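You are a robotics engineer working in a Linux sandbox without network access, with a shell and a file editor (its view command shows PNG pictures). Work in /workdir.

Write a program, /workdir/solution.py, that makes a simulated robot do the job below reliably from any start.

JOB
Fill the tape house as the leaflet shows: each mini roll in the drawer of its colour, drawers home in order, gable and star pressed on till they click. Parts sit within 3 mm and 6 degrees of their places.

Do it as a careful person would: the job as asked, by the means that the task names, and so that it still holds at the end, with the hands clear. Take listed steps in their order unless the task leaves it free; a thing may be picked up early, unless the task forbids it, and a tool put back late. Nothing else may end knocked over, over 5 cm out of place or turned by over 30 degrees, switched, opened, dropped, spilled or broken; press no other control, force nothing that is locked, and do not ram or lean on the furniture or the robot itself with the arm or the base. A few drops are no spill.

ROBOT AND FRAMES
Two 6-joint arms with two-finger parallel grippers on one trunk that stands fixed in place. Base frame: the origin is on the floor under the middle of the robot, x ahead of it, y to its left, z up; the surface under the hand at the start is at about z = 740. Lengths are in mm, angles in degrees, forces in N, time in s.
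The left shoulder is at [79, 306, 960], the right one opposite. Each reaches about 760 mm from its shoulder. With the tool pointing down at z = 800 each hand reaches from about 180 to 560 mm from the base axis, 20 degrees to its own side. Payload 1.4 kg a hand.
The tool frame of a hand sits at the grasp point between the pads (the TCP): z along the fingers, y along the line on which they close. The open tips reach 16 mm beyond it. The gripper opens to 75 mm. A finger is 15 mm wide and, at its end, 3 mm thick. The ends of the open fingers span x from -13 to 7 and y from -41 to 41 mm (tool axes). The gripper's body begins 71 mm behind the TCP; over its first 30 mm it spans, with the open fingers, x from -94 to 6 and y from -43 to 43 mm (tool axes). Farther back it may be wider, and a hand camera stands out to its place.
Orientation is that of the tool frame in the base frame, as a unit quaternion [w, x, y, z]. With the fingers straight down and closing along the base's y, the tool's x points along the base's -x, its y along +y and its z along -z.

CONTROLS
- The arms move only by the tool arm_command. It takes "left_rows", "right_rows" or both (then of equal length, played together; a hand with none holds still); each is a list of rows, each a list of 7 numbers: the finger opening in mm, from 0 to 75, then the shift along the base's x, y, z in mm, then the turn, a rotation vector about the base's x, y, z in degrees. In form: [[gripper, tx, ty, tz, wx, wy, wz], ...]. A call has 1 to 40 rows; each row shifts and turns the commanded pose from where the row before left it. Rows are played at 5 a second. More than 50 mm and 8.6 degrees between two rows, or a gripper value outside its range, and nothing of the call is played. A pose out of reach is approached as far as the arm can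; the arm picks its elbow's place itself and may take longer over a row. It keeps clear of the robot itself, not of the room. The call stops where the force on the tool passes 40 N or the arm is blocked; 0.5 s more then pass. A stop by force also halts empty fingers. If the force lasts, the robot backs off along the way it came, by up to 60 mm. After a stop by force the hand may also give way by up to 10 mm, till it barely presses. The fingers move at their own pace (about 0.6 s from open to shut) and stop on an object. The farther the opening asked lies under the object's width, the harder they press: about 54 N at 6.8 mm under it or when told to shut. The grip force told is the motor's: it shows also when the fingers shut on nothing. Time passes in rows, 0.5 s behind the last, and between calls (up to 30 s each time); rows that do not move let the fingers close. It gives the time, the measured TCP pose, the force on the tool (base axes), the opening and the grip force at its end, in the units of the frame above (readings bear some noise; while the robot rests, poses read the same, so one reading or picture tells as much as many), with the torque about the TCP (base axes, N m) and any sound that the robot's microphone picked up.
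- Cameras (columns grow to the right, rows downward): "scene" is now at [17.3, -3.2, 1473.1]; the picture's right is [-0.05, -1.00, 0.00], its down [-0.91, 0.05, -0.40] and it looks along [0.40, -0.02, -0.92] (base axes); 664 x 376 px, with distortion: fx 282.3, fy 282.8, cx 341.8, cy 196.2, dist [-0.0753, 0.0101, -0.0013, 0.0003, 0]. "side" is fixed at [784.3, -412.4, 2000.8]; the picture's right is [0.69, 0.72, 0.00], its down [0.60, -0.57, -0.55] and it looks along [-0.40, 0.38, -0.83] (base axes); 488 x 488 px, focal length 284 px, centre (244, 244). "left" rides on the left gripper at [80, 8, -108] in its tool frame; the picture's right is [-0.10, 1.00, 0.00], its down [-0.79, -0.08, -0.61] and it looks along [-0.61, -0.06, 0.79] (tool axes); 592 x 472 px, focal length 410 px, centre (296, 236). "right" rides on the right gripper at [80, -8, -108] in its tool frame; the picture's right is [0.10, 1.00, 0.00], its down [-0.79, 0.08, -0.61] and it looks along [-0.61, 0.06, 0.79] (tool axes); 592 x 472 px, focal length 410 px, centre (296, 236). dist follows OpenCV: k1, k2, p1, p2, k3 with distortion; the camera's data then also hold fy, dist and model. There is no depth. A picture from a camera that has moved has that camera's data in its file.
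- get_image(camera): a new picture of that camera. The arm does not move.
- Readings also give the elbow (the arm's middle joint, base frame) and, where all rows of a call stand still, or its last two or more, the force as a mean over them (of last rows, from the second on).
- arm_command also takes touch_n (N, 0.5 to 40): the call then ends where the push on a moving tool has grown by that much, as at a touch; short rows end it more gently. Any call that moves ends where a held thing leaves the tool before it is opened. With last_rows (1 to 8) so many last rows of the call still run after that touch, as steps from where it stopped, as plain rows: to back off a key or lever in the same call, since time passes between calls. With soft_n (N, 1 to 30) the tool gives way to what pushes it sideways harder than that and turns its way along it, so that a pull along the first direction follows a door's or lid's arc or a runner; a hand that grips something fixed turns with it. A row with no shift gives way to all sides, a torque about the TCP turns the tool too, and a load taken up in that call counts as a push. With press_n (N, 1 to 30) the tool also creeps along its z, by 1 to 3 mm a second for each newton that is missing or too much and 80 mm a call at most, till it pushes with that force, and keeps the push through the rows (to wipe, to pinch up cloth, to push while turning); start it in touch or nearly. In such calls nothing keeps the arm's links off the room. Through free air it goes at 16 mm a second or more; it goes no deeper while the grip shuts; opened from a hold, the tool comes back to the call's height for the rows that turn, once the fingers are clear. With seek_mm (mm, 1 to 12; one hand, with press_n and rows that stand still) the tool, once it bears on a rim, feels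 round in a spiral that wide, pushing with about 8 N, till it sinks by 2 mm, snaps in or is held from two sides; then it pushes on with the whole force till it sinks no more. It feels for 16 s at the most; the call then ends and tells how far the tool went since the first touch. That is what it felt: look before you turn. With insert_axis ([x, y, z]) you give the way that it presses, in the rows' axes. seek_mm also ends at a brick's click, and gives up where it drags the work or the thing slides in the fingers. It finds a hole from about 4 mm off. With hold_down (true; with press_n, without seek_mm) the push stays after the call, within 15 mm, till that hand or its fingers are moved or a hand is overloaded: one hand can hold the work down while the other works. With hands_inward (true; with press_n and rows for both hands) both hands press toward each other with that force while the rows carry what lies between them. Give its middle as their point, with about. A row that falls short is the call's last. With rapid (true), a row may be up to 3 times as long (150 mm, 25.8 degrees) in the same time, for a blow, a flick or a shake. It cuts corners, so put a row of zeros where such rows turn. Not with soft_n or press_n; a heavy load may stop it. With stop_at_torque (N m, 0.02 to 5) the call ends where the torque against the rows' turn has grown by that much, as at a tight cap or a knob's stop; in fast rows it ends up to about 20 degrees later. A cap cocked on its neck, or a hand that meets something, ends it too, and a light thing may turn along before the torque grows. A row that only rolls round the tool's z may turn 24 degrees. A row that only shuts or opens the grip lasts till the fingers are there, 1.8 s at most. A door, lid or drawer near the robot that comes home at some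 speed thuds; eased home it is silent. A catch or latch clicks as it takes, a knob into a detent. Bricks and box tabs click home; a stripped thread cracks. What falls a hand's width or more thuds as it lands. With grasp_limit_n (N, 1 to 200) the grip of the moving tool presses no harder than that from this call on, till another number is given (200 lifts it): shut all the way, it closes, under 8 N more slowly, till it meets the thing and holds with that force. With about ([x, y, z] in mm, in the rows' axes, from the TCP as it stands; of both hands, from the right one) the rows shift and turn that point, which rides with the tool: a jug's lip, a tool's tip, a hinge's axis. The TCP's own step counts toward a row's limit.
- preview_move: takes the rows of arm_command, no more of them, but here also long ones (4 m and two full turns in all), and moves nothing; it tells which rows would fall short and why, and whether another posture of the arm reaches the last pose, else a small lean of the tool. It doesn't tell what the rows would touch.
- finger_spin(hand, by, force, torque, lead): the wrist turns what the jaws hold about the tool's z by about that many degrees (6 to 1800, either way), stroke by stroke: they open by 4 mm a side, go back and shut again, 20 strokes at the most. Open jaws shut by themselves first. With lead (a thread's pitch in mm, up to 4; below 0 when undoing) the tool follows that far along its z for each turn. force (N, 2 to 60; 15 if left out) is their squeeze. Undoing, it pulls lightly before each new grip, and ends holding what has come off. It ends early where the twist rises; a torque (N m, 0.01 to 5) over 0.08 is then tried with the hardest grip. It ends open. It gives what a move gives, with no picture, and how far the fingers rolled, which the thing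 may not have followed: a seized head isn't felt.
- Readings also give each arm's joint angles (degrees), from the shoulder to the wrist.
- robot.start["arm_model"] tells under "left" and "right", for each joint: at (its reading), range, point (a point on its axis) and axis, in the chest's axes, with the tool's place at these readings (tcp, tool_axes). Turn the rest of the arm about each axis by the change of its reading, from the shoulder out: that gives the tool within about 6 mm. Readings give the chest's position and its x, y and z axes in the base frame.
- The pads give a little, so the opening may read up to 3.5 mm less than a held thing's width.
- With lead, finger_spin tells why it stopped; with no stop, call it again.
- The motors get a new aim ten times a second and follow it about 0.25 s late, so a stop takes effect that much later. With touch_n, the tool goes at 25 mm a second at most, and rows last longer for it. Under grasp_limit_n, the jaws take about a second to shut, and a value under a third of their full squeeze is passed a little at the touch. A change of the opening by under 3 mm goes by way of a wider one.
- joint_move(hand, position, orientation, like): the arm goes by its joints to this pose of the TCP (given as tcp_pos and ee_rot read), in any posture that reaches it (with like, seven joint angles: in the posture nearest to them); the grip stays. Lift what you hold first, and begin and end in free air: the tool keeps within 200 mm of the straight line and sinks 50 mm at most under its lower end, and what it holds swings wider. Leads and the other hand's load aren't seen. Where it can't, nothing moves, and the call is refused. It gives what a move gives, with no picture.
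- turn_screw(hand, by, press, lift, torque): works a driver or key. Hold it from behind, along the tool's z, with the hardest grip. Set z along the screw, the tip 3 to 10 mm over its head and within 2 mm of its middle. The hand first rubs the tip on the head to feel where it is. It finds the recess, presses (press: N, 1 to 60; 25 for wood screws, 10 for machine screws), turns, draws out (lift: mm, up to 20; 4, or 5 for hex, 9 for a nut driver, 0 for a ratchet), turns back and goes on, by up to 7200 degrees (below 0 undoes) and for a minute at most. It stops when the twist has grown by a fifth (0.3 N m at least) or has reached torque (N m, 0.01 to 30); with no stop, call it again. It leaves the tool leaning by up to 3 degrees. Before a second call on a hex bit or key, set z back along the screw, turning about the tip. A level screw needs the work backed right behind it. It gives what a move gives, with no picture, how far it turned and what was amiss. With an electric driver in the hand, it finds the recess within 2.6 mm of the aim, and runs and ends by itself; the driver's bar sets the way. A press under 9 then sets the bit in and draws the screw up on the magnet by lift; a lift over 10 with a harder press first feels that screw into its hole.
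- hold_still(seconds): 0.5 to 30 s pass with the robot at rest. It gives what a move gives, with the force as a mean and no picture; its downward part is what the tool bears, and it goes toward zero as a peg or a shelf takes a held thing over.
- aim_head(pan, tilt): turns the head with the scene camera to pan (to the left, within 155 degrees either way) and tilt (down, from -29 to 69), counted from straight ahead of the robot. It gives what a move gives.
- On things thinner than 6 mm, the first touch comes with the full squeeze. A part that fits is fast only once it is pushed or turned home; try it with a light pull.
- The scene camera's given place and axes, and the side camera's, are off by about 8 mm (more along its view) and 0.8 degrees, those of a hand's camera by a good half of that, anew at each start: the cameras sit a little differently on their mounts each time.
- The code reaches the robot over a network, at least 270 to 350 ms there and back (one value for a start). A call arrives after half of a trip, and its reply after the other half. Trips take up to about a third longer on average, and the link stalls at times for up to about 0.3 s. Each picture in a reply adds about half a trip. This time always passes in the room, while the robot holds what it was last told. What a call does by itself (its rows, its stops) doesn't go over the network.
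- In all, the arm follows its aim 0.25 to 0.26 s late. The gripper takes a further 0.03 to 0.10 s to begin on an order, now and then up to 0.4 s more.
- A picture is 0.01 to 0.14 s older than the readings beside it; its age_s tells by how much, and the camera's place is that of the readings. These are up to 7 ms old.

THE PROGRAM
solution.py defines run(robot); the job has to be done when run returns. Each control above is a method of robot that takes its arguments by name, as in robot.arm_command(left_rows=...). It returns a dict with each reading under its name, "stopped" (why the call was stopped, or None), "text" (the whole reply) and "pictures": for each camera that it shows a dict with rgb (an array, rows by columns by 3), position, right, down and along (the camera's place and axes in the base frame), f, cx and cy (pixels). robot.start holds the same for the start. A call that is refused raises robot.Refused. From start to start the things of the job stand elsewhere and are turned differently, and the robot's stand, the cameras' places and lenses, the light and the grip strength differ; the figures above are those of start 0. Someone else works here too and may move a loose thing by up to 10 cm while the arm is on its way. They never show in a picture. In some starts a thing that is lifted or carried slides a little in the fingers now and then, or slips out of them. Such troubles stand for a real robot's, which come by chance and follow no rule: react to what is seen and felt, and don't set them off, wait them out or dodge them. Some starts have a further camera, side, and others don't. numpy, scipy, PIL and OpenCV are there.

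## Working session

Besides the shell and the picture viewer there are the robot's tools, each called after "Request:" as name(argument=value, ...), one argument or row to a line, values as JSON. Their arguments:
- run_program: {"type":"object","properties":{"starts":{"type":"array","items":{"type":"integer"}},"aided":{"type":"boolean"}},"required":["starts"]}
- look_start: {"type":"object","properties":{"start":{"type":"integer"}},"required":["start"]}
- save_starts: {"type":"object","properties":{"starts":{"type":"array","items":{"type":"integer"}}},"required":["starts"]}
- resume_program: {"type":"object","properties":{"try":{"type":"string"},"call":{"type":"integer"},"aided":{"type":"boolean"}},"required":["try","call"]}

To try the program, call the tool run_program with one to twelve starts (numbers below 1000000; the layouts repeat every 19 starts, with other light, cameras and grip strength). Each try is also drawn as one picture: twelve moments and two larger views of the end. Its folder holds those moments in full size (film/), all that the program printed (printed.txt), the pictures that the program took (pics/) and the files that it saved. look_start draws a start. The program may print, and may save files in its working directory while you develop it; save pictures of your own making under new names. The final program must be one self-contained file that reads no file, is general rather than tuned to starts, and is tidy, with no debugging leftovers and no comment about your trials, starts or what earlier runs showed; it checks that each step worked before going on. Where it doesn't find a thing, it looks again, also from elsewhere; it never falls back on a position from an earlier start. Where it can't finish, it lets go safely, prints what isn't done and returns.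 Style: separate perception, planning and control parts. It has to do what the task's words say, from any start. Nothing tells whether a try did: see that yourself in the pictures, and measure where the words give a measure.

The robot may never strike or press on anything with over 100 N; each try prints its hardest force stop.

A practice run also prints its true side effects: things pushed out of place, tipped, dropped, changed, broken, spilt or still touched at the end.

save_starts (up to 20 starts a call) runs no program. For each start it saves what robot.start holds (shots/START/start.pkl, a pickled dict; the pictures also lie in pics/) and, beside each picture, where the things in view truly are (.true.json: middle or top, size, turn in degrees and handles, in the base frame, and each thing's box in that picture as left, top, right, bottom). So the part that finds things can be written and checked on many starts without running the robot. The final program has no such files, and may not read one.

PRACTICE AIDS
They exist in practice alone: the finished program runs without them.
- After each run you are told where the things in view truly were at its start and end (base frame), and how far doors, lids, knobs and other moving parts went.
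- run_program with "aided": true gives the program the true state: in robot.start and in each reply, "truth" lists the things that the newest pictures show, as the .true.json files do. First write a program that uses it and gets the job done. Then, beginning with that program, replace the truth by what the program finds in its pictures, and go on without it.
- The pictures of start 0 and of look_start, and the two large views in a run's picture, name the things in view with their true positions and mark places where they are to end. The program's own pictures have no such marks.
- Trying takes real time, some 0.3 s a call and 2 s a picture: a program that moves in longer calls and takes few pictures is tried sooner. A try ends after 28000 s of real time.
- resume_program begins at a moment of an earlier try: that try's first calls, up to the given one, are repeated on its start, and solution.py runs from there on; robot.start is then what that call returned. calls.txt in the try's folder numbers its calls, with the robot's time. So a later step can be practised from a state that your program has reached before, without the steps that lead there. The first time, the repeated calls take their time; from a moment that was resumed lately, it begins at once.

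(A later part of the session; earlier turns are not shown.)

```bash
cd /workdir/dev; cat src/00_head.py src/64_moves.py src/66_steps.py
```

```text
"""Fill the tape house: rolls into drawers, drawers home in order, then the gable and the star."""

import contextlib
import functools
import itertools
import math
from typing import NamedTuple

import cv2
import numpy as np
from scipy.spatial import ConvexHull
from scipy.spatial.transform import Rotation

cv2.setNumThreads(1)
# =============================================================================
# Planning: how to take a thing, and where to carry or slide it
# =============================================================================

class Grasp(NamedTuple):
    """The tool's pose in a thing's frame. With no width, the shut fingers push or hook the thing.

    The fingers come down to where they would hold the thing if it were displaced. Closing askew, they swivel it;
    the hand may pull back meanwhile, to keep it off what stands behind.
    """

    seat: np.ndarray
    width: float
    lift: float
    cost: float = 0.0
    displacement: np.ndarray = np.eye(4)
    spare: float = 20.0
    pull: float = 0.0

    @property
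    def landing(self):
        return shift(self.pull) @ self.displacement @ self.seat

    @property
    def swivel(self):
        return self.displacement if self.width else np.eye(4)

    @property
    def opening(self):
        return min(MAX_OPENING, self.width + self.spare) if self.width else 0.0


class Move(NamedTuple):
    cost: float
    arm: ArmModel
    grasp: Grasp
    goal: np.ndarray
    blockers: tuple = ()


def pinch(spot, depth, yaw, tilt):
    """The tool with its pads on a spot, and its tips past that spot by a depth."""
    return shift(*spot) @ pointing(yaw, tilt) @ shift(z=depth - 16.0)


def fingertip(spot, yaw, tilt, roll=0.0):
    """The tool with the front corner of its shut fingers on a spot."""
    return shift(*spot) @ pointing(yaw, tilt, roll) @ shift(-7.0, 0.0, -16.0)


def tilt_cost(tilt):
    return tilt ** 2 / 60


def drawer_grasps():
    for tilt in (0, 15, 30, 40, 47):
        for yaw in (0, 180):
            for back in (0.0, 13.0)[:1 + (tilt > 30)]:
                seat = turn("z", yaw) @ pinch((-back, 0, 15 + tilt / 20), 9.0, 0, tilt)
                yield Grasp(seat, 48.0, 32.0, tilt_cost(tilt) + back)
            yield Grasp(pinch((-5.9, 0, 14 + tilt / 20), 8.0, yaw + 90, tilt), 59.8, 32.0, tilt_cost(tilt) + 12)


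def full_holder_grasps():
    for y, tilt, yaw, twist in zip(*grid((0, -18, 18, -40, 40), (20, 35, 47, 54), (90, 270), (0, 18, 27, 36, 47))):
        spot, pull = GABLE_IN_HOLDER @ shift(0, y, 52 - 0.6 * abs(y)), 34.0 * (twist > 0)
        yield Grasp(spot @ pinch((0, 0, 0), 8.0, yaw, tilt), 16.0, 40.0, tilt_cost(tilt) + abs(y) / 4 + 1.5 * twist,
                    shift(-pull) @ spot @ turn("z", twist * np.sign(yaw - 180)) @ inverse(spot), 20.0 + 2 * pull, pull)


GRASPS = {
    FULL_HOLDER: list(full_holder_grasps()),
    ROLL: [Grasp(pinch((0, 0, 12.5 + tilt / 40), 4.0 + tilt / 30, yaw, tilt), 35.0, 22.0, tilt_cost(tilt))
           for tilt in (0, 15, 30, 40, 48, 52) for yaw in range(0, 360, 20)],
    DRAWER: list(drawer_grasps()),
    HOUSE: [Grasp(pinch((28, y, 87), 12.0, yaw, tilt), 56.0, 32.0, tilt_cost(tilt) + abs(y) / 4)
            for tilt in (0, 15, 30, 45) for yaw in (90, 270) for y in (0, -54, 54, -98, 98)],
    GABLE: [Grasp(pinch((0, 0, 52), 16.0, yaw, tilt), 16.0, 48.0, tilt_cost(tilt))
            for tilt in (0, 10, 20, 30, 40, 48) for yaw in (90, 270)],
    BLOCK: [Grasp(pinch((0, 0, 11 + tilt / 12), 6.0, yaw, tilt), 50.0 if yaw % 180 else 60.0, 24.0, tilt_cost(tilt))
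            for tilt in (15, 30, 40, 47) for yaw in (0, 90, 180, 270)],
    HOLDER: [Grasp(pinch((0, y, 11 + tilt / 15), 6.0, yaw, tilt), 60.0, 24.0, tilt_cost(tilt) + abs(y) / 8)
             for tilt in (0, 25, 45) for yaw in (90, 270) for y in (0, -100, 100)],
    STAR: [*(Grasp(pinch((0, 0, 36), 12.0, yaw, tilt), 12.0, 45.0, tilt_cost(tilt))
             for tilt in (0, 15, 30, 40, 48) for yaw in (90, 270)),
           *(Grasp(pinch((0, 0, 40.4), 10.0, yaw, tilt), 45.6, 40.0, tilt_cost(tilt))
             for tilt in (0, 15, 30, 40, 48) for yaw in (0, 180))]}
STOWING_GRASP = Grasp(pinch((-21, 0, 16), 8.0, 0, 33), 48.0, 32.0)
PUSHING_SEAT, PUSHING_OPENING = fingertip((-32.7, 0, 0.3), 0, 48), 26.0
CHECKING_SEATS = {side: shift(-78.0, 20.0 * side, 48.0) @ pointing(-20.0 * side, 20.0) for side in (1, -1)}
# Stages of a drawer's way into its cubby: depth, slant (1 is the full one), and room from the wall and the floor.
BEFORE_CUBBY, POISED, NOSED_IN = (-18.0, 1.0, 4.5, 4.5), (-5.0, 1.0, 4.5, 4.0), (5.0, 1.0, 4.5, 4.0)
GLIDES = (((9.0, 0.85, -2.0, -1.0), (16.0, 0.35, -1.0, -0.5)), ((22.0, 0.1, 0.0, 0.0), (30.0, 0.0, 0.75, 0.5)))
ENTRY_YAW, ENTRY_PITCH = 8.5, 14.0
# A roll is set down a little behind its drawer's middle, as it lags when the drawer is pushed home.
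ROLL_AIM = shift(1.5)


def entering(cubby, side, depth, slant, wall, floor):
    """A drawer's pose in the house's frame, with its nose up and turned away from the wall on one side."""
    mouth = cubby @ shift(-24.3, side * (24.75 - wall), floor)
    return mouth @ turn("z", -ENTRY_YAW * side * slant) @ turn("y", -ENTRY_PITCH * slant) @ shift(depth - 24, -24 * side)


def strain(arm, tools):
    """A cost that grows as the joints near their limits."""
    left = slack(arm.solve(tools))
    return np.where(left > 2.0, 2.0 * (20.0 - left).clip(0), np.inf)


def landing_costs(space, tools, grasps):
    """What it costs to come down from above to each tool pose; infinite where the hand has no room."""
    lifts, openings = np.array([(grasp.lift, grasp.opening) for grasp in grasps]).T
    costs = strain(space.arm, tools) + 40.0 * space.blind(tools)
    for mishap in space.arm.mishaps:
        costs += 70.0 * (gap(tools, mishap) < 15) * (np.abs(tools - mishap)[:, :3, :3].max(axis=(1, 2)) < 0.12)
    for share in (0.0, 0.5, 1.0):
        able = np.isfinite(costs)
        room = space.room(shift(z=share * lifts[able]) @ tools[able], openings[able])
        costs[able] += np.where(room > 2.0, 3.0 * (7.0 - room).clip(0), np.inf)
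    return costs


def takeable(world, arm, place, grasps, ignore=()):
    """The grasps that an arm can take on a thing at some place, with their costs, the cheapest first."""
    if not grasps:
        return []
    costs = landing_costs(Space(world, arm, ignore), place @ np.array([grasp.landing for grasp in grasps]), grasps)
    return sorted(((cost + grasp.cost, grasp) for cost, grasp in zip(costs, grasps) if np.isfinite(cost)),
                  key=lambda option: option[0])


def graspable(world, thing):
    return any(takeable(world, arm, thing.pose, GRASPS[thing.shape]) for arm in world.arms)


def plan_carry(world, thing, goals, costs, grasps=None):
    """The cheapest way to lift a thing to one of the goals, or None."""
    moves = []
    for arm in world.arms:
        space = Space(world, arm, ignore=world.family(thing))
        for cost, grasp in takeable(world, arm, thing.pose, grasps or GRASPS[thing.shape])[:12]:
            best = np.argsort(costs + strain(arm, goals @ grasp.seat))[:12]
            totals = cost + costs[best] + landing_costs(space, goals[best] @ grasp.seat, [grasp] * len(best))
            moves.append(Move(totals.min(), arm, grasp, goals[best[totals.argmin()]]))
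    return min((move for move in moves if np.isfinite(move.cost)), key=lambda move: move.cost, default=None)


def free_places(world, thing, shunned):
    """Poses in easy reach where a small thing would stand well clear of the others, with their costs."""
    spots = shift(*grid(np.arange(275.0, 600.0, 25.0), np.arange(-650.0, 651.0, 25.0), [TABLE]))
    reach = np.min([gap(spots, pose(arm.chain.shoulder)) for arm in world.arms], axis=0)
    spots = spots[(reach < 520) & (reach > 230) & (world.inside_rims(spots[:, :3, 3]) > 110)]
    others = placed(other for other in world.things if other.root is other and other is not thing)
    rim = carry(spots, prism([*circle(thing.shape.bulk.radius, 12), (0, 0)], 2, [8.0]))
    room = np.minimum(room_among(others, rim), room_among(shunned, rim) + 10)
    costs = gap(spots, thing.pose) / 6 + 2.0 * (28.0 - room).clip(0)
    best = [k for k in np.argsort(costs) if room[k] > 10][:24]
    yaws = np.arange(-180.0, 180.0, 30.0)
    return (spots[best, None] @ turn("z", yaws)).reshape(-1, 4, 4), np.add.outer(costs[best], np.abs(yaws) / 12).ravel()


def partway(start, goals, shares):
    """Poses on the table that lie some share of the way from a start to goals."""
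    x, y, z = (start[:3, 3] + np.multiply.outer(shares, goals[..., :3, 3] - start[:3, 3])).T
    return upright(x, y, z, yaw_of(start) + shares * wrap(yaw_of(goals) - yaw_of(start)))


def sweep(shape, start, goal):
    """The poses through which a shape slides."""
    length = gap(start, goal) + shape.bulk.radius * np.radians(abs(wrap(yaw_of(goal) - yaw_of(start))))
    return partway(start, goal, np.linspace(0, 1, int(length / 20) + 3))


def course(thing, move):
    """The poses through which a thing slides in a move, and those of the tool."""
    grasp, corners = move.grasp, (thing.pose, thing.pose @ move.grasp.swivel, move.goal)
    poses = np.vstack([sweep(thing.shape, *ends) for ends in zip(corners, corners[1:])])
    return poses, sweep(thing.shape, thing.pose @ grasp.displacement, move.goal) @ grasp.seat


def plan_slide(world, thing, choices, score, least_gain, ignore=()):
    """The slide over the table that lowers a score most, or None. Choices are grasps, each with its goals.

    Small parts that can be lifted away do not bar a slide; they are listed as its blockers.
    """
    family = world.family(thing)
    loose = [other for other in world.things if other.root is other and other.shape in SMALL and other is not thing
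             and gap(other.pose, thing.pose) < 400 and graspable(world, other)]
    ignored = [member for other in (*loose, *ignore) for member in world.family(other)]
    fixed = placed(other for other in world.things if other not in ignored + family)
    place, skin, now = thing.pose, skin_of(family, thing.pose), score(thing.pose[None])[0]
    needed = min(6.0, room_among(fixed, carry(place[None], skin))[0] - 1.0)

    @functools.cache
    def clear_between(*ends):
        points = carry(sweep(thing.shape, *(np.frombuffer(end).reshape(4, 4) for end in ends)), skin)
        return room_among(fixed, points).min() > needed and world.inside_rims(points).min() > 0

    def fits(start, goal):
        return clear_between(start.tobytes(), goal.tobytes())

    scores_of = {key: score(goals) for key, goals in {id(goals): goals for _, goals in choices}.items()}
    goals_of = {id(grasp): goals for grasp, goals in choices if scores_of[id(goals)].min() < now - least_gain}
    grasps = [grasp for grasp, _ in choices if id(grasp) in goals_of and fits(place, place @ grasp.swivel)]
    options = []
    for arm in world.arms:
        for cost, grasp in takeable(world, arm, place, grasps, ignored + family * (thing.shape in SMALL))[:40]:
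            goals = goals_of[id(grasp)]
            scores = scores_of[id(goals)]
            strains = [strain(arm, partway(place @ grasp.displacement, goals, share) @ grasp.seat)
                       for share in (0.25, 0.5, 1.0)]
            totals = np.where(scores < now - least_gain, scores + (cost + np.max(strains, axis=0)) / 3, np.inf)
            options += [Move(total, arm, grasp, goal) for total, goal in zip(totals, goals) if np.isfinite(total)]
    moves = []
    options.sort(key=lambda move: move.cost)
    for move in itertools.islice((move for move in options if fits(place @ move.grasp.swivel, move.goal)), 150):
        poses, tools = course(thing, move)
        tools = np.vstack([tools, shift(z=move.grasp.lift) @ tools[-1:]])
        space = Space(world, move.arm, ignored + family)
        if space.room(tools, move.grasp.opening).min() > 2.0 and np.ptp(np.diff(move.arm.solve(tools), axis=0)) < 90:
            hand = space.balls(tools, move.arm.solve(tools), np.full(len(tools), move.grasp.opening))
            blockers = tuple(other for other in loose if room_among(placed([other]), *hand).min() < 4
                             or room_among([(thing.shape, p) for p in poses], skin_of([other], np.eye(4))[None]) < 7)
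            moves.append(move._replace(cost=move.cost + 25.0 * len(blockers), blockers=blockers))
        if len(moves) > 10:
            break
    return min(moves, key=lambda move: move.cost, default=None)


def outward(world, thing):
    """A thing's place, headed away from the nearer shoulder."""
    shoulder = min((arm.chain.shoulder for arm in world.arms), key=lambda spot: gap(pose(spot), thing.pose))
    return upright(*thing.pose[:3, 3], np.degrees(np.arctan2(*(thing.pose[:2, 3] - shoulder[:2])[::-1])))


def steps_around():
    angles, ways = grid(np.arange(0.0, 360.0, 15.0), (25.0, 45.0, 70.0, 100.0, 140.0, 190.0))
    return shift(ways * np.cos(np.radians(angles)), ways * np.sin(np.radians(angles)))


def core_hooks(roll, heading):
    """Ways to put the shut fingers into a far roll's core, each with the goals that it may be drawn to."""
    goals = steps_around() @ roll.pose
    for yaw, tilt, spin in zip(*grid((-20, 0, 20), (35, 45, 50, 53, 56, 60), (0, -40, 40, -75, 75, -100, 100))):
        for rank, depth in enumerate((7.0, 5.5, 4.0)):
            tool, size = dipped(pointing(yaw, tilt, spin), 15.0, depth)
            spare = CORE - size
            if spare > 0.5:
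                cost = tilt_cost(tilt) + abs(spin) / 8 + 5.0 * max(0.0, 3 - spare) + 10.0 * rank
                yield Grasp(inverse(roll.pose) @ heading @ shift(-max(0.0, spare - 2)) @ tool, 0.0, 20.0, cost), goals


def wall_pinches(drawer, heading):
    """Ways to pinch a far drawer's wall at a near corner, each with the goals that it may be drawn to."""
    for face, side, twist in zip(*grid((0, 90, 180, 270), (1, -1), (0, 12, 24, 36))):
        crossing = turn("z", face) @ upright(-21.0, side * 15.5, 26.0, -side * twist)
        if abs(wrap(yaw_of(drawer.pose @ crossing) - yaw_of(heading))) > 35:
            continue
        goals = steps_around() @ drawer.pose @ turn("z", -side * twist)
        for past, tilt in zip(*grid((7.0, 9.0, 12.0, 16.0), (40, 46, 51, 54, 56, 58))):
            depth = min(11.0, past / math.tan(math.radians(tilt)) - 0.02 * past ** 2 + 1.0)
            opening = (8.5 + past * math.sin(math.radians(twist))) / math.cos(math.radians(twist)) + 4.0
            landing = crossing @ fingertip((past, side * (opening / 2 + 1.6), -depth), 0, tilt)
            seat = turn("z", face) @ fingertip((past - 21.0, side * 22.5, 26.0 - depth), 0, tilt)
            cost = tilt_cost(tilt) + twist / 2 + 400.0 / past
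            yield Grasp(seat, 3.0, 20.0, cost, landing @ inverse(seat), opening - 3.0), goals


def dipped(tool, rim, depth):
    """A turned tool with its shut fingers sunk below the middle of a rim, and the radius that they take up there."""
    points = carry(tool, HOOK_POINTS)
    sunk = points[points[:, 2] < points[:, 2].min() + depth]
    middle = (sunk.min(axis=0) + sunk.max(axis=0)) / 2
    return pose((0, 0, rim - depth / 2) - middle) @ tool, np.linalg.norm((sunk - middle)[:, :2], axis=1).max()


HOOK_POINTS = np.vstack([finger.bulk.surface(1.5) for finger in FINGERS.values()])
HOOK_POINTS = HOOK_POINTS[HOOK_POINTS[:, 2] > -12]


def remoteness(world, places):
    """How hard a small part is to get at: its distance from the nearer shoulder, and more behind a large thing."""
    ways = np.array([arm.chain.shoulder for arm in world.arms])[:, None] * (1, 1, 0) - places[:, :3, 3] * (1, 1, 0)
    way = ways[np.linalg.norm(ways, axis=2).argmin(axis=0), np.arange(len(places))]
    reach = np.linalg.norm(way, axis=1)
    line = places[:, None, :3, 3] + (way / reach[:, None])[:, None] * np.arange(30, 150, 15)[:, None]
    large = placed(thing for thing in world.things if thing.shape not in SMALL)
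    hidden = (36.0 - room_among(large, line + (0, 0, 8))).clip(0, 60)
    return np.maximum(reach, 560 + reach / 20) + 2.0 * hidden


def awkwardness(places, holds):
    """How hard a thing is to take at these places, by the best of some holds (arms, each with a grasp)."""
    return np.min([grasp.cost / 3 + 3.0 * (15.0 - slack(arm.solve(places @ grasp.seat))).clip(0)
                   for arm, grasp in holds], axis=0)


def pushes(thing):
    """Ways to push a long thing, each with its goals: straight on by its middle, or swung by one end."""
    front, back = thing.shape.bulk.bounds[:, 0]
    for face, end in zip(*grid((0, 180), (0, 1, -1))):
        middle = shift((front + back) / 2) @ turn("z", face)
        swung = shift(y=-end * 70.0) @ turn("z", -end * np.arange(10.0, 66.0, 5.0)) @ shift(y=end * 70.0)
        goals = thing.pose @ middle @ (swung if end else shift(np.arange(10.0, 170.0, 10.0))) @ inverse(middle)
        for yaw, tilt in zip(*grid((-35, 0, 35), (30, 38, 46, 52, 57))):
            tip = (front - back) / 2 - 15.0 * math.cos(math.radians(tilt)) + 3.0, end * 100, 4.0
            cost = 40.0 * abs(end) + tilt_cost(tilt) + abs(yaw) / 2
            yield Grasp(middle @ fingertip(tip, yaw, tilt), 0.0, 30.0, cost, middle @ shift(-11) @ inverse(middle)), goals


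def shoves(world, thing, home):
    """All ways to slide a large thing, with goals around its place and around a home."""
    x, y, yaw = grid((0, -40, -80, -140, 40, 80, 140), (0, -50, 50, -110, 110), np.arange(-90, 91, 15))
    goals = shift(x, y) @ thing.pose @ turn("z", yaw)
    x, y, yaw = grid((0, -30, -70, -110, -150, 30, 70, 120), (0, -35, 35, -90, 90), np.arange(-180, 180, 15))
    middle = shift(thing.shape.bulk.centre[0])
    goals = np.vstack([goals, shift(x, y) @ home @ middle @ turn("z", yaw) @ inverse(middle)])
    goals = goals[np.abs(wrap(yaw_of(goals) - yaw_of(thing.pose))) < 130]
    grasps = GRASPS.get(world.sought_as(thing)) or GRASPS[thing.shape]
    return [(grasp, goals) for grasp in grasps] + ([] if thing.shape is BLOCK else list(pushes(thing)))


def zone(points, height):
    """The patch of the table that lies under those of some points that are lower than a height, as an obstacle."""
    spots = points[points[..., 2] < TABLE + height][:, :2]
    spots = (spots[:, None] + circle(10.0, 6)).reshape(-1, 2).round(-1)
    return Shape([prism(spots[ConvexHull(spots).vertices], 2, (-200, 200))], 1000.0), shift(z=TABLE)


def swept(world, thing, move, height):
    """The zone through which a thing and the hand pass in a slide."""
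    poses, tools = course(thing, move)
    hand, radii = Space(world, move.arm).balls(tools, move.arm.solve(tools), np.full(len(tools), move.grasp.opening))
    hand[..., 2] -= radii
    return zone(np.vstack([*hand, *carry(poses, thing.shape.skin)]), height)


def intrusion(zones, shape, places):
    """How deep a shape at each of these places lies in some zones."""
    points = carry(places, shape.skin[::5])
    depths = [(8.0 - area.bulk.distance(carry(inverse(place), points.reshape(-1, 3)))).clip(0) for area, place in zones]
    depths = np.sum(depths, axis=0).reshape(len(places), -1)
    return depths.max(axis=1) + 2.0 * depths.mean(axis=1)
# =============================================================================
# Planning: the steps of the job
# =============================================================================

WORK_ZONE = Shape([box((-205, 95), (-150, 150), (0, 30))], 50.0)
WORK_PLACE = upright(440.0, 20.0, TABLE, 0.0)


def astray(places):
    """How far poses of the house are from those at which both arms can work on it."""
    middles = (places @ shift(42.0))[..., :2, 3] - (WORK_PLACE @ shift(42.0))[:2, 3]
    return np.linalg.norm(middles * (1.0, 0.7), axis=-1) + 2.0 * np.abs(yaw_of(places))


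def displacement(shape, places, home):
    """How far the corners of a shape are from where they would be at its home, at the most."""
    corners = box(*shape.bulk.bounds.T)
    return np.linalg.norm(carry(places, corners) - carry(home, corners), axis=-1).max(axis=-1)


def handy(world, house, thing):
    """Whether a small part could be taken with the house at its work place."""
    grasps = GRASPS[thing.shape]
    for arm in world.arms:
        space = Space(world, arm, ignore=world.family(house))
        space.obstacles += [(HOUSE, shift(x) @ WORK_PLACE) for x in (0, 25)] * bool(thing.pose[0, 3] > 560)
        if np.isfinite(landing_costs(space, thing.pose @ np.array([grasp.seat for grasp in grasps]), grasps)).any():
            return True
    return False


def plan_house_slide(world, house):
    """A slide that brings the house nearer to its work place, or else one after which it can be gripped."""
    holds = list(itertools.product(world.arms, GRASPS[HOUSE]))
    choices = shoves(world, house, WORK_PLACE)
    return (plan_slide(world, house, [choice for choice in choices if choice[0].width], astray, 12.0)
            or plan_slide(world, house, choices, lambda places: awkwardness(places, holds), 3.0))


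def plan_fetching(world, thing, ignore=()):
    """A way to draw a small part nearer with the fingers' very tips."""
    choices = list((core_hooks if thing.shape is ROLL else wall_pinches)(thing, outward(world, thing)))
    return plan_slide(world, thing, choices, lambda places: remoteness(world, places), 10.0, ignore)


def plan_way(world, thing):
    """A large thing that bars the way to a small part, and the zone that it has to leave; or None."""
    movable = [other for other in world.things if other.shape in (HOUSE, HOLDER, BLOCK)]
    for ignore in (*([other] for other in movable), movable):
        ignored = [member for other in ignore for member in world.family(other)]
        moves = [Move(cost, arm, grasp, thing.pose) for arm in world.arms
                 for cost, grasp in takeable(world, arm, thing.pose, GRASPS[thing.shape], ignored)]
        move = min(moves, key=lambda move: move.cost, default=None) or plan_fetching(world, thing, ignore)
        if move:
            way = swept(world, thing, move, 100.0)
            return max(ignore, key=lambda other: intrusion([way], other.shape, other.pose[None])[0]), way
    return None


def plan_clearing(world, thing, shunned):
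    """A way to lift a small part to a free place outside the shunned shapes."""
    return plan_carry(world, thing, *free_places(world, thing, shunned))


def plan_setting_down(world, arm):
    """A free place for what an arm holds, or None."""
    goals, costs = free_places(world, arm.load, [])
    space = Space(world, arm, ignore=world.family(arm.load))
    costs += landing_costs(space, goals @ inverse(arm.load.place), [arm.grasp] * len(goals))
    return goals[costs.argmin()] if np.isfinite(costs).any() else None


def insertion_cost(world, arm, house, drawer, side):
    cubby = CUBBIES[drawer.name]
    stages = np.array([entering(cubby, side, *stage) for stage in (BEFORE_CUBBY, *GLIDES[0], *GLIDES[1])])
    pushes = cubby @ shift(np.array([5.0, -45.0])) @ PUSHING_SEAT
    tools = house.pose @ np.vstack([stages @ STOWING_GRASP.seat, pushes, [cubby @ CHECKING_SEATS[arm.chain.side]]])
    room = Space(world, arm, ignore=world.family(house) + world.family(drawer)).room(tools, 60.0).min()
    return strain(arm, tools).max() + 3.0 * max(0.0, 8.0 - room) if room > 2.0 else np.inf


def plan_stowing(world, house, drawer):
    """The cost, the arm and the leading side for taking a drawer into its cubby."""
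    options = []
    for arm in world.arms:
        for cost, _ in takeable(world, arm, drawer.pose, [STOWING_GRASP], world.family(drawer)):
            options += [(cost + insertion_cost(world, arm, house, drawer, side), arm, side) for side in (1, -1)]
    return min(options, key=lambda option: option[0], default=(np.inf, None, 0))


def at_station(house, drawer):
    return (np.abs((inverse(house.pose) @ drawer.pose)[:2, 3] - (-105, 0)) < (30, 70)).all()


def plan_station(world, house, drawer):
    """A way to set a drawer down before the house, ready to be put in, or else turned toward that."""
    x, y, yaw = grid((-90, -105, -120), (-60, 0, 60), np.arange(-180, 180, 15))
    goals = house.pose @ upright(x, y, 0, yaw)
    others = placed(thing for thing in world.things if thing.root is not drawer)
    free = room_among(others, carry(goals, DRAWER.skin)) > 12
    taking = np.min([landing_costs(Space(world, arm, world.family(drawer)), goals @ STOWING_GRASP.seat,
                                   [STOWING_GRASP] * len(goals)) for arm in world.arms], axis=0)
    costs = np.minimum(2.0 * taking, 100.0) + np.abs(yaw) + np.abs(y) / 10 + (x + 120) / 3
    return plan_carry(world, drawer, goals[free], costs[free])


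def over_rim(grip, yaw):
    """A roll's pose in a drawer's frame, at which the fingers that hold it stay just above the rim."""
    return ROLL_AIM @ upright(0, 0, 29.5 - carry(grip, HOOK_POINTS)[:, 2].min(), yaw)


def plan_drop(world, roll, drawer):
    """A way to carry a roll over a drawer, with the fingers' tips just above its rim."""
    moves, place = [], drawer.pose
    for arm in world.arms:
        space = Space(world, arm, ignore=[roll, drawer])
        space.obstacles.append((DRAWER, shift(z=-9.0) @ place))
        yaws = np.arange(-180.0, 180.0, 20.0)
        for cost, grasp in takeable(world, arm, roll.pose, [g for g in GRASPS[ROLL] if g.cost <= tilt_cost(30)])[:8]:
            goals = place @ over_rim(grasp.seat, yaws)
            totals = cost + landing_costs(space, goals @ grasp.seat, [grasp] * len(goals))
            totals += np.abs(arm.solve(goals @ grasp.seat) - arm.solve(roll.pose @ grasp.seat))[:, 5] / 20
            moves.append(Move(totals.min(), arm, grasp, goals[totals.argmin()]))
    return min((move for move in moves if np.isfinite(move.cost)), key=lambda move: move.cost, default=None)


def plan_centring(world, drawer, offset):
    """The arm and the pose in a drawer's frame for spreading the fingers in the core of a roll that lies off its aim."""
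    yaws, tilts = grid(np.arange(0.0, 360.0, 15.0), (12.0, 20.0, 28.0))
    seats = np.array([ROLL_AIM @ dipped(pointing(yaw, tilt), 19.5, 7.0)[0] for yaw, tilt in zip(yaws, tilts)])
    costs = 10.0 * np.abs(np.c_[np.cos(np.radians(yaws)), np.sin(np.radians(yaws))] @ offset) + np.abs(tilts - 20)
    options = []
    for arm in world.arms:
        space = Space(world, arm, ignore=world.family(drawer))
        totals = costs + landing_costs(space, drawer.pose @ seats, [Grasp(seat, 0.0, 20.0) for seat in seats])
        totals += np.abs(arm.solve(drawer.pose @ seats) - arm.joints).max(axis=1) / 5
        options.append((totals.min(), arm, seats[totals.argmin()]))
    cost, arm, seat = min(options, key=lambda option: option[0])
    return (arm, seat) if np.isfinite(cost) else None


def mounting_seats(part):
    """Where a gable or a star may sit on its bearer; the star may face either way."""
    return np.array([GABLE_SEAT] if part.shape is GABLE else [STAR_SEAT, STAR_SEAT @ turn("z", 180.0)])


def plan_mounting(world, part, bearer):
    goals = bearer.pose @ mounting_seats(part)
    return plan_carry(world, part, goals, np.zeros(len(goals)))


def plan_offering(world, part, bearer):
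    """A slide of the stand after which its part is easier to take with a grasp that can also mount it."""
    stand, holds = part.bearer, []
    for arm, goal in itertools.product(world.arms, bearer.pose @ mounting_seats(part)):
        holds += [(arm, grasp._replace(seat=part.place @ grasp.seat, cost=cost))
                  for cost, grasp in takeable(world, arm, goal, GRASPS[part.shape], [part])]

    def score(places):
        return awkwardness(places, holds) + displacement(stand.shape, places, stand.pose) / 20

    return plan_slide(world, stand, shoves(world, stand, stand.pose), score, 3.0) if holds else None


def plan_making_room(world, house, part, bearer):
    """A slide of the house to where it does not bar the way to a part that is to be mounted on it."""
    goals, costs = shift(*grid((0, -25, -50), (0, -40, 40, -80, 80, 115))) @ house.pose, []
    for goal in goals:
        with house.supposed(goal):
            move = plan_mounting(world, part, bearer)
        costs.append(move.cost + gap(goal, house.pose) / 10 if move else 500.0)

    def score(places):
        return np.array(costs)[gap(places[:, None], goals).argmin(axis=1)]

    return plan_slide(world, house, [(grasp, goals) for grasp in GRASPS[HOUSE]], score, 20.0)


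def out_of_place(places, home):
    """How far poses are from a home, as a share of what may pass."""
    return np.maximum(gap(places, home) / 28.0, np.abs(wrap(yaw_of(places) - yaw_of(home))) / 16.0)


def plan_return(world, stand, home):
    """A slide of a stand to its home, or to where a square push takes it there."""
    def score(places):
        x, y = (inverse(home) @ places)[:, :2, 3].T
        return np.maximum(x, -0.3 * x) + np.abs(y) + 2.0 * np.abs(wrap(yaw_of(places) - yaw_of(home)))

    return plan_slide(world, stand, shoves(world, stand, home), score, 4.0)


def plan_witness(world, arm, target, other, busy):
    """A tool pose from which an arm sees a target from its front, clear of the other arm at some poses; or None."""
    yaws, tilts, ways = grid(np.arange(-90.0, 91.0, 15.0), (30.0, 40.0, 50.0), np.arange(220.0, 350.0, 25.0))
    spots = carry(arm.mount, np.c_[np.zeros(len(ways)), -0.2 * ways, ways])
    tools = target @ pointing(yaws, tilts) @ shift(*-spots.T)
    space = Space(world, arm)
    space.obstacles += [part for tool in busy for part in arm_parts(other, tool, other.opening)]
    costs = strain(arm, tools) + np.abs(yaws + 35.0 * arm.chain.side) / 2 + np.abs(tilts - 42) / 2 + ways / 3
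    costs[space.room(tools, MAX_OPENING) < 26] = np.inf
    return tools[costs.argmin()] if np.isfinite(costs).any() else None
```

```bash
cd /workdir/dev; cat src/75_skills.py src/80_survey.py
```

```text
# =============================================================================
# Control: taking, carrying and sliding things, guided by the hand's camera
# =============================================================================

def misfit(a, b, lever=40.0):
    """How far apart two poses are, with their turn counted at a lever's length."""
    step = to_step(inverse(a) @ b)
    return np.linalg.norm(np.r_[step[:3], lever * np.radians(step[3:])])


def watch(arm, *things, witness=None):
    """Takes a picture in which the things have to show, and a second one if they do not. A witness looks too."""
    for _ in range(2):
        unseen = things
        for viewer in filter(None, (arm, witness)):
            viewer.look()
            unseen = [thing for thing in unseen if not arm.world.shows(thing)]
        if not unseen:
            return
        for thing in unseen:
            thing.loosen(thing.play)
    lost = unseen[0] if isinstance(unseen[0].root, Arm) else unseen[0].root
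    lost.missed += LOST
    raise Trouble(f"the {unseen[0]} does not show where it should")


def settle(arm, goal, things, tolerance, tries=3, lever=15.0, witness=None):
    """Looks and corrects till the tool is at a goal, which is a function of the estimate."""
    planned = goal()
    for left in range(tries, -1, -1):
        watch(arm, *things, witness=witness)
        if misfit(planned, goal()) > 25:
            raise Trouble(f"the {things[0]} has moved")
        spot = arm.load.place if arm.load else shift(z=10.0)
        miss = misfit(arm.pose @ spot, goal() @ spot, lever)
        if miss < tolerance or not left:
            return miss
        if miss > 6.0:
            arm.straight(goal(), speed=30.0)
        else:
            arm.nudge(goal(), spot[:3, 3], lever)


def reach(arm, thing, grasp):
    """Brings the hand down to a grasp."""
    def tool(height=0.0):
        return shift(z=height) @ thing.pose @ grasp.landing

    arm.travel(tool(grasp.lift), grip=grasp.opening)
    settle(arm, lambda: tool(grasp.lift), [thing], 5.0 if grasp.width > 10 else 1.5)
    arm.straight(tool(), speed=45.0)
    if grasp.width and not Space(arm.world, arm, [thing]).blind(arm.pose[None])[0]:
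        settle(arm, tool, [thing], 2.0, tries=1)


def clasp(arm, thing, grasp):
    """Shuts the fingers on a thing, which lines it up between the pads."""
    along_pads = to_step(inverse(arm.pose) @ thing.pose @ grasp.landing) * (1, 0, 1, 0, 1, 0)
    if grasp.pull:
        drawn = thing.pose @ shift(-grasp.pull) @ inverse(thing.pose) @ arm.pose
        arm.set_grip(45.0, grasp_limit_n=25.0)
        arm.move(arm.solve(between(arm.pose, drawn, 7)[1:]), np.linspace(41.0, 17.0, 7), touching=True)
    arm.set_grip(0.0, grasp_limit_n=25.0 if thing.shape in SMALL else 50.0)
    if not max(0.7, grasp.width - 5.0) < arm.opening < grasp.width + 2.5:
        arm.set_grip(grasp.opening)
        arm.mishaps.append(arm.pose)
        thing.root.missed = LOST
        raise Trouble(f"the fingers did not close on the {thing} as they should")
    closing = np.abs(grasp.seat[:3, 1])
    play = np.r_[3.0 - 2.6 * closing, 0.7 + 3.0 * closing]
    thing.put(arm, from_step(along_pads) @ inverse(grasp.seat), play / 3, play)
    arm.load, arm.grasp = thing, grasp


def release(arm, opening):
    """Opens the fingers, and returns the pose in which they leave their load."""
    place = arm.load.pose
    arm.set_grip(min(MAX_OPENING, opening))
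    arm.load.put_on_table(place, sliding(2.0, 2.0))
    arm.load = None
    return place


def lose(arm):
    """Notes that the load has slipped from the fingers."""
    arm.load.put_on_table(arm.load.pose, sliding(30.0, 30.0))
    arm.load.missed, arm.load = LOST, None


def rise(arm, height, speed=60.0):
    arm.straight(shift(z=height) @ arm.pose, speed=speed)


def pick(arm, thing, grasp, height=12.0):
    reach(arm, thing, grasp)
    clasp(arm, thing, grasp)
    rise(arm, height, speed=40.0)
    if not Space(arm.world, arm).blind(arm.pose[None])[0]:
        watch(arm, thing)


def set_down(arm, goal):
    """Carries the load to a pose on the table, and lets it go there."""
    thing, grasp = arm.load, arm.grasp
    arm.travel(shift(z=13.0) @ goal @ inverse(thing.place))
    watch(arm, thing)
    arm.straight(shift(z=-0.5) @ goal @ inverse(thing.place), speed=30.0, touching=True)
    release(arm, grasp.opening)
    rise(arm, grasp.lift)
    watch(arm, thing)


def carry_out(thing, move):
    pick(move.arm, thing, move.grasp)
    set_down(move.arm, move.goal)


def slide(thing, move):
    """Slides a thing over the table, in a grip or before the shut fingers."""
    arm, grasp = move.arm, move.grasp
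    reach(arm, thing, grasp)
    _, tools = course(thing, move)
    if grasp.width:
        clasp(arm, thing, grasp)
        arm.follow(shift(z=3.0 * (thing.shape in SMALL)) @ tools, speed=70.0, touching=True)
        release(arm, grasp.opening)
    else:
        thing.put_on_table(move.goal, sliding(20.0, 15.0))
        thing.missed = LOST
        arm.follow(tools, speed=40.0, touching=True)
    rise(arm, grasp.lift)
    if grasp.width:
        watch(arm, thing)
    else:
        arm.look()
        find(arm.world, thing)


# =============================================================================
# Control: rolls into drawers, drawers into cubbies
# =============================================================================

def drop_in(arm, drawer, yaw):
    """Lets the held roll go just inside a drawer's rim, turned by a yaw in the drawer's frame."""
    roll = arm.load

    def tool(height):
        grip = inverse(roll.place)
        return shift(z=height) @ drawer.pose @ over_rim(grip, yaw) @ grip

    arm.travel(tool(16.0))
    settle(arm, lambda: tool(16.0), [drawer, roll], 3.0)
    arm.straight(tool(0.0), speed=25.0)
    settle(arm, lambda: tool(0.0), [drawer, roll], 1.3, tries=5)
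    release(arm, 47.0)
    if arm.opening < 44.0:
        arm.set_grip(25.0)
    roll.put(drawer, ROLL_AIM @ ROLL_SEAT, IN_DRAWER, IN_DRAWER)
    rise(arm, 16.0)
    watch(arm, drawer, roll)


def off_aim(roll):
    return (roll.place - ROLL_AIM)[:2, 3]


def centre(arm, roll, seat):
    """Spreads the fingers in a roll's core, which draws it to where they are."""
    drawer = roll.bearer

    def tool(height):
        return shift(z=height) @ drawer.pose @ seat

    arm.travel(tool(18.0), grip=0.0)
    settle(arm, lambda: tool(18.0), [drawer], 2.0, lever=0.0)
    arm.straight(tool(0.0), speed=25.0)
    settle(arm, lambda: tool(0.0), [drawer], 1.1, lever=0.0)
    arm.set_grip(12.0)
    arm.set_grip(0.0)
    roll.put(drawer, ROLL_AIM @ ROLL_SEAT, IN_DRAWER, IN_DRAWER)
    drawer.loosen(sliding(0.5, 0.5))
    rise(arm, 24.0)
    watch(arm, drawer, roll)


class Entry:
    """Leads a held drawer into its cubby: one corner first, then along the wall and the floor that it meets.

    The house slides at a light touch, so the drawer is not pushed on before it is seen to be in line.
    """

    def __init__(self, arm, house, side):
        self.arm, self.house, self.side = arm, house, side
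        self.drawer, self.cubby = arm.load, CUBBIES[arm.load.name]

    def tool(self, stage):
        return self.house.pose @ entering(self.cubby, self.side, *stage) @ inverse(self.drawer.place)

    def corner(self):
        """The leading corner's depth in the cubby, and the room at the cubby's mouth from the wall and the floor."""
        place = inverse(self.house.pose @ self.cubby) @ self.drawer.pose
        corner = carry(place, (24, 24 * self.side, 0))
        depth = corner[0] + 24.3
        _, y, z = corner - depth * place[:3, 0]
        return depth, (24.75 - self.side * y, z - 0.3)

    def feel(self, *stages):
        self.arm.straight(*map(self.tool, stages), speed=20.0, touching=stages[-1] != NOSED_IN)
        self.house.loosen(sliding(1.0, 0.5))
        watch(self.arm, self.house, self.drawer)
        return self.corner()

    def lodge(self):
        """Puts the corner in, and moves it to the wall before the floor, whose friction would hold it back."""
        depth, rooms = self.feel(NOSED_IN)
        for wall in (-2.0, -3.5, -5.0):
            if depth < 1.0 or min(rooms) < -1.8 or max(rooms) < 1.2:
                break
            depth, rooms = self.feel((NOSED_IN[0], 1.0, wall, 3.0), (NOSED_IN[0], 1.0, wall, wall / 2))
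        return depth > 1.0 and min(rooms) > -1.8 and max(rooms) < 1.6

    def run(self):
        arm, things = self.arm, [self.house, self.drawer]
        arm.travel(self.tool(BEFORE_CUBBY))
        settle(arm, lambda: self.tool(BEFORE_CUBBY), things, 5.0)
        for _ in range(4):
            arm.straight(self.tool(POISED), speed=25.0)
            settle(arm, lambda: self.tool(POISED), things, 1.6)
            if self.lodge() and all(self.feel(*stages)[0] > stages[-1][0] - 6.0 for stages in GLIDES):
                seat = self.cubby @ shift(self.corner()[0] - 48.3, 0.0, 0.5)
                release(arm, 60.0)
                return self.drawer.put(self.house, seat, IN_CUBBY, IN_CUBBY)
            arm.straight(shift(-12.0 - self.corner()[0]) @ arm.pose, speed=25.0, touching=True)
            watch(arm, *things)
        raise Trouble(f"the {self.drawer} catches on the house")


IN_CUBBY = np.array([2.5, 0.5, 0.25, 0.2, 0.3, 1.0])
IN_DRAWER = np.array([2.3, 2.3, 0.3, 0.3, 0.3, 0.0])


def sticking_out(drawer):
    return -(inverse(CUBBIES[drawer.name]) @ drawer.place)[0, 3]


def push_home(arm, house, drawer):
    """Pushes a drawer's front, to either side of its knob, till it is seen to be flush with the house."""
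    cubby = CUBBIES[drawer.name]

    def tool(out):
        return house.pose @ cubby @ shift(-out) @ PUSHING_SEAT

    for past in (4.0, 6.0, 8.0):
        if misfit(arm.pose, tool(sticking_out(drawer))) > 40:
            arm.travel(tool(sticking_out(drawer) + 26.0), grip=PUSHING_OPENING)
        else:
            arm.straight(tool(sticking_out(drawer) + 16.0), speed=50.0)
            arm.set_grip(PUSHING_OPENING)
        watch(arm, house)
        arm.straight(tool(sticking_out(drawer) + 4.0), tool(-past), speed=25.0, touching=True)
        drawer.put(house, cubby @ shift(z=0.5), IN_CUBBY, IN_CUBBY)
        house.loosen(sliding(1.5, 0.7))
        arm.straight(tool(20.0), house.pose @ cubby @ CHECKING_SEATS[arm.chain.side], speed=150.0, grip=70.0)
        watch(arm, house, drawer)
        if sticking_out(drawer) < 1.8:
            return
    raise Trouble(f"the {drawer} does not go home")


# =============================================================================
# Control: pressing on the gable and the star
# =============================================================================

class Fitting:
    """Sinks a held part's pegs into their holes while the other hand's camera looks on, and presses till it clicks."""

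    def __init__(self, arm, bearer, seat):
        self.arm, self.part, self.bearer, self.seat = arm, arm.load, bearer, seat
        self.witness = None
        self.things = [bearer, self.part]
        self.lever = 60.0 if self.part.shape is GABLE else 10.0

    def tool(self, height):
        return self.bearer.pose @ shift(z=height) @ self.seat @ inverse(self.part.place)

    def offset(self):
        return (inverse(self.bearer.pose @ self.seat) @ self.part.pose)[:3, 3]

    def look(self):
        self.bearer.root.loosen(sliding(1.0, 0.5))
        self.part.loosen(self.part.play / 4)
        watch(self.arm, *self.things, witness=self.witness)

    def approach(self):
        arm, other = self.arm, self.arm.other
        arm.travel(self.tool(PEG + 18.0))
        target = pose(carry(self.bearer.pose @ self.seat, (0, 0, 10)))
        view = plan_witness(arm.world, other, target, arm, [self.tool(-10.0), arm.pose])
        if view is not None:
            with contextlib.suppress(NoWay):
                other.travel(view, grip=MAX_OPENING, alone=False)
                self.witness = other
        settle(arm, lambda: self.tool(PEG + 18.0), self.things, 5.0, witness=self.witness)
        arm.straight(self.tool(PEG + 3.0), speed=25.0)
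        if settle(arm, lambda: self.tool(PEG + 3.0), self.things, 2.0, lever=self.lever, witness=self.witness) > 5:
            raise Trouble(f"the {self.part} does not come over its place")

    def wipe(self, count):
        """Slides the part over where its holes seem to be, and each time a little to another side of that."""
        over = self.tool(self.offset()[2])
        toward = (over @ self.part.place - self.part.pose)[:3, 3] + carry(turn("z", 137.5 * count), (0.2 * count, 0, 0))
        beyond = self.part.pose[:3, 3] + toward * (1 + 1.5 / np.linalg.norm(toward))
        self.arm.wipe(pose(beyond - (over @ self.part.place)[:3, 3]) @ over, self.part.pose[:3, 3], 2.0)

    def sink(self):
        forces = [5.0, 10.0, 15.0, 20.0, 28.0]
        self.arm.straight(self.tool(PEG - 5.0), speed=15.0, touching=True)
        for count in range(16):
            if self.arm.clicked:
                return
            self.look()
            if np.linalg.norm(self.offset()[:2]) > 4.5 and self.offset()[2] < PEG - 2.5 or not forces:
                break
            if self.offset()[2] > PEG - 2.5:
                self.wipe(count)
            else:
                self.arm.press(self.tool(0.0), self.part.pose[:3, 3], forces.pop(0))
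        raise Trouble(f"the {self.part} does not click home")

    def run(self):
        arm = self.arm
        self.approach()
        arm.clicked = False
        try:
            self.sink()
        except Trouble:
            if not arm.clicked:
                rise(arm, PEG + 14.0 - self.offset()[2], speed=20.0)
                raise
        release(arm, arm.grasp.opening)
        self.part.put(self.bearer, self.seat, floating(0.5, 0.5), floating(1.0, 1.0))
        rise(arm, arm.grasp.lift)
# =============================================================================
# The job: finding the kit
# =============================================================================

LARGE = ((LEAFLET, LEAFLET), (FULL_HOLDER, HOLDER), (FULL_BLOCK, BLOCK), (HOUSE, HOUSE))


def missing_shapes(world):
    """The shapes of which not all things have been found for certain."""
    small = [shape for shape in SMALL
             if sum(thing.seen > 1 for colour, thing in world.coloured(shape).items() if colour) < len(COLOURS)]
    return small + [shape for shape, part in LARGE
                    if not any(thing.seen > (shape is not LEAFLET) for thing in world.of(part))]


def first_looks(world, arm):
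    """Calibrates an arm's camera, and looks for the table's rim and the leaflet from well above all things."""
    world.calibrate(arm, arm.picture())
    arm.set_grip(0.0)
    picture = arm.picture()
    world.calibrate(arm, picture)
    world.observe(arm, picture, missing_shapes(world))
    side = arm.chain.side
    above = upright(*arm.chain.shoulder[:2], 990.0, -12.0 * side) @ shift(290.0)
    for yaw in (30.0, 50.0):
        if side not in world.rims:
            arm.travel(above @ pointing(side * yaw, 5.0), alone=False)
            arm.look(*missing_shapes(world))
    arm.travel(shift(60.0, -70.0 * side) @ above @ pointing(-8.0 * side, 28.0), alone=False)
    arm.look(*missing_shapes(world))


def spots_near(place, radius):
    return np.linalg.norm(TABLE_SPOTS[:, :2] - place[:2, 3], axis=1) < radius


def look_around(world, weights, wanted):
    """Takes the picture that shows most of the weighted table spots."""
    weights = weights * (world.inside_rims(TABLE_SPOTS) > 15)
    arm, tool, shown = best_view(world, weights, highest_only=not world.of(LEAFLET))
    world.unseen *= 1 - 0.4 * shown
    with contextlib.suppress(NoWay):
        arm.travel(tool, alone=gap(arm.other.pose, tool) < 330)
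        arm.look(*wanted)


def survey(world):
    """Looks over the table until the whole kit is known, and names its parts."""
    for arm in world.arms:
        first_looks(world, arm)
    for count in range(48):
        if not missing_shapes(world):
            break
        unsure = sum(spots_near(thing.pose, 40) for thing in world.things if thing.seen < 2)
        weights = world.unseen / world.unseen.max()
        look_around(world, weights * (1 + 4 * unsure) + 40 * unsure * (count % 3 == 2), missing_shapes(world))
    else:
        raise Trouble("not all parts of the kit can be found")
    kit = {(shape, colour): thing for shape in SMALL for colour, thing in world.coloured(shape).items() if colour}
    for shape in (HOUSE, HOLDER, BLOCK, LEAFLET):
        kit[shape] = max(world.of(shape), key=lambda thing: thing.seen)
    kit.update({part.shape: part for stand in (HOLDER, BLOCK) for part in world.borne_by(kit[stand])})
    for key, thing in kit.items():
        thing.name = thing.colour or NOUNS[key]
    for thing in list(world.things):
        if not thing.name and not thing.bearer:
            world.remove(thing)
    return kit


def find(world, thing):
    """Looks for a thing that has gone missing, from where it was last seen outward."""
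    world.unseen[:] = 1.0
    for count in range(14):
        if not thing.missed:
            return
        near = sum(spots_near(thing.pose, radius) for radius in (45, 110, 110 + 25 * count ** 1.5))
        look_around(world, world.unseen * near ** 2, [world.sought_as(thing)])
    if thing.missed:
        raise Trouble(f"the {thing} cannot be found")
```

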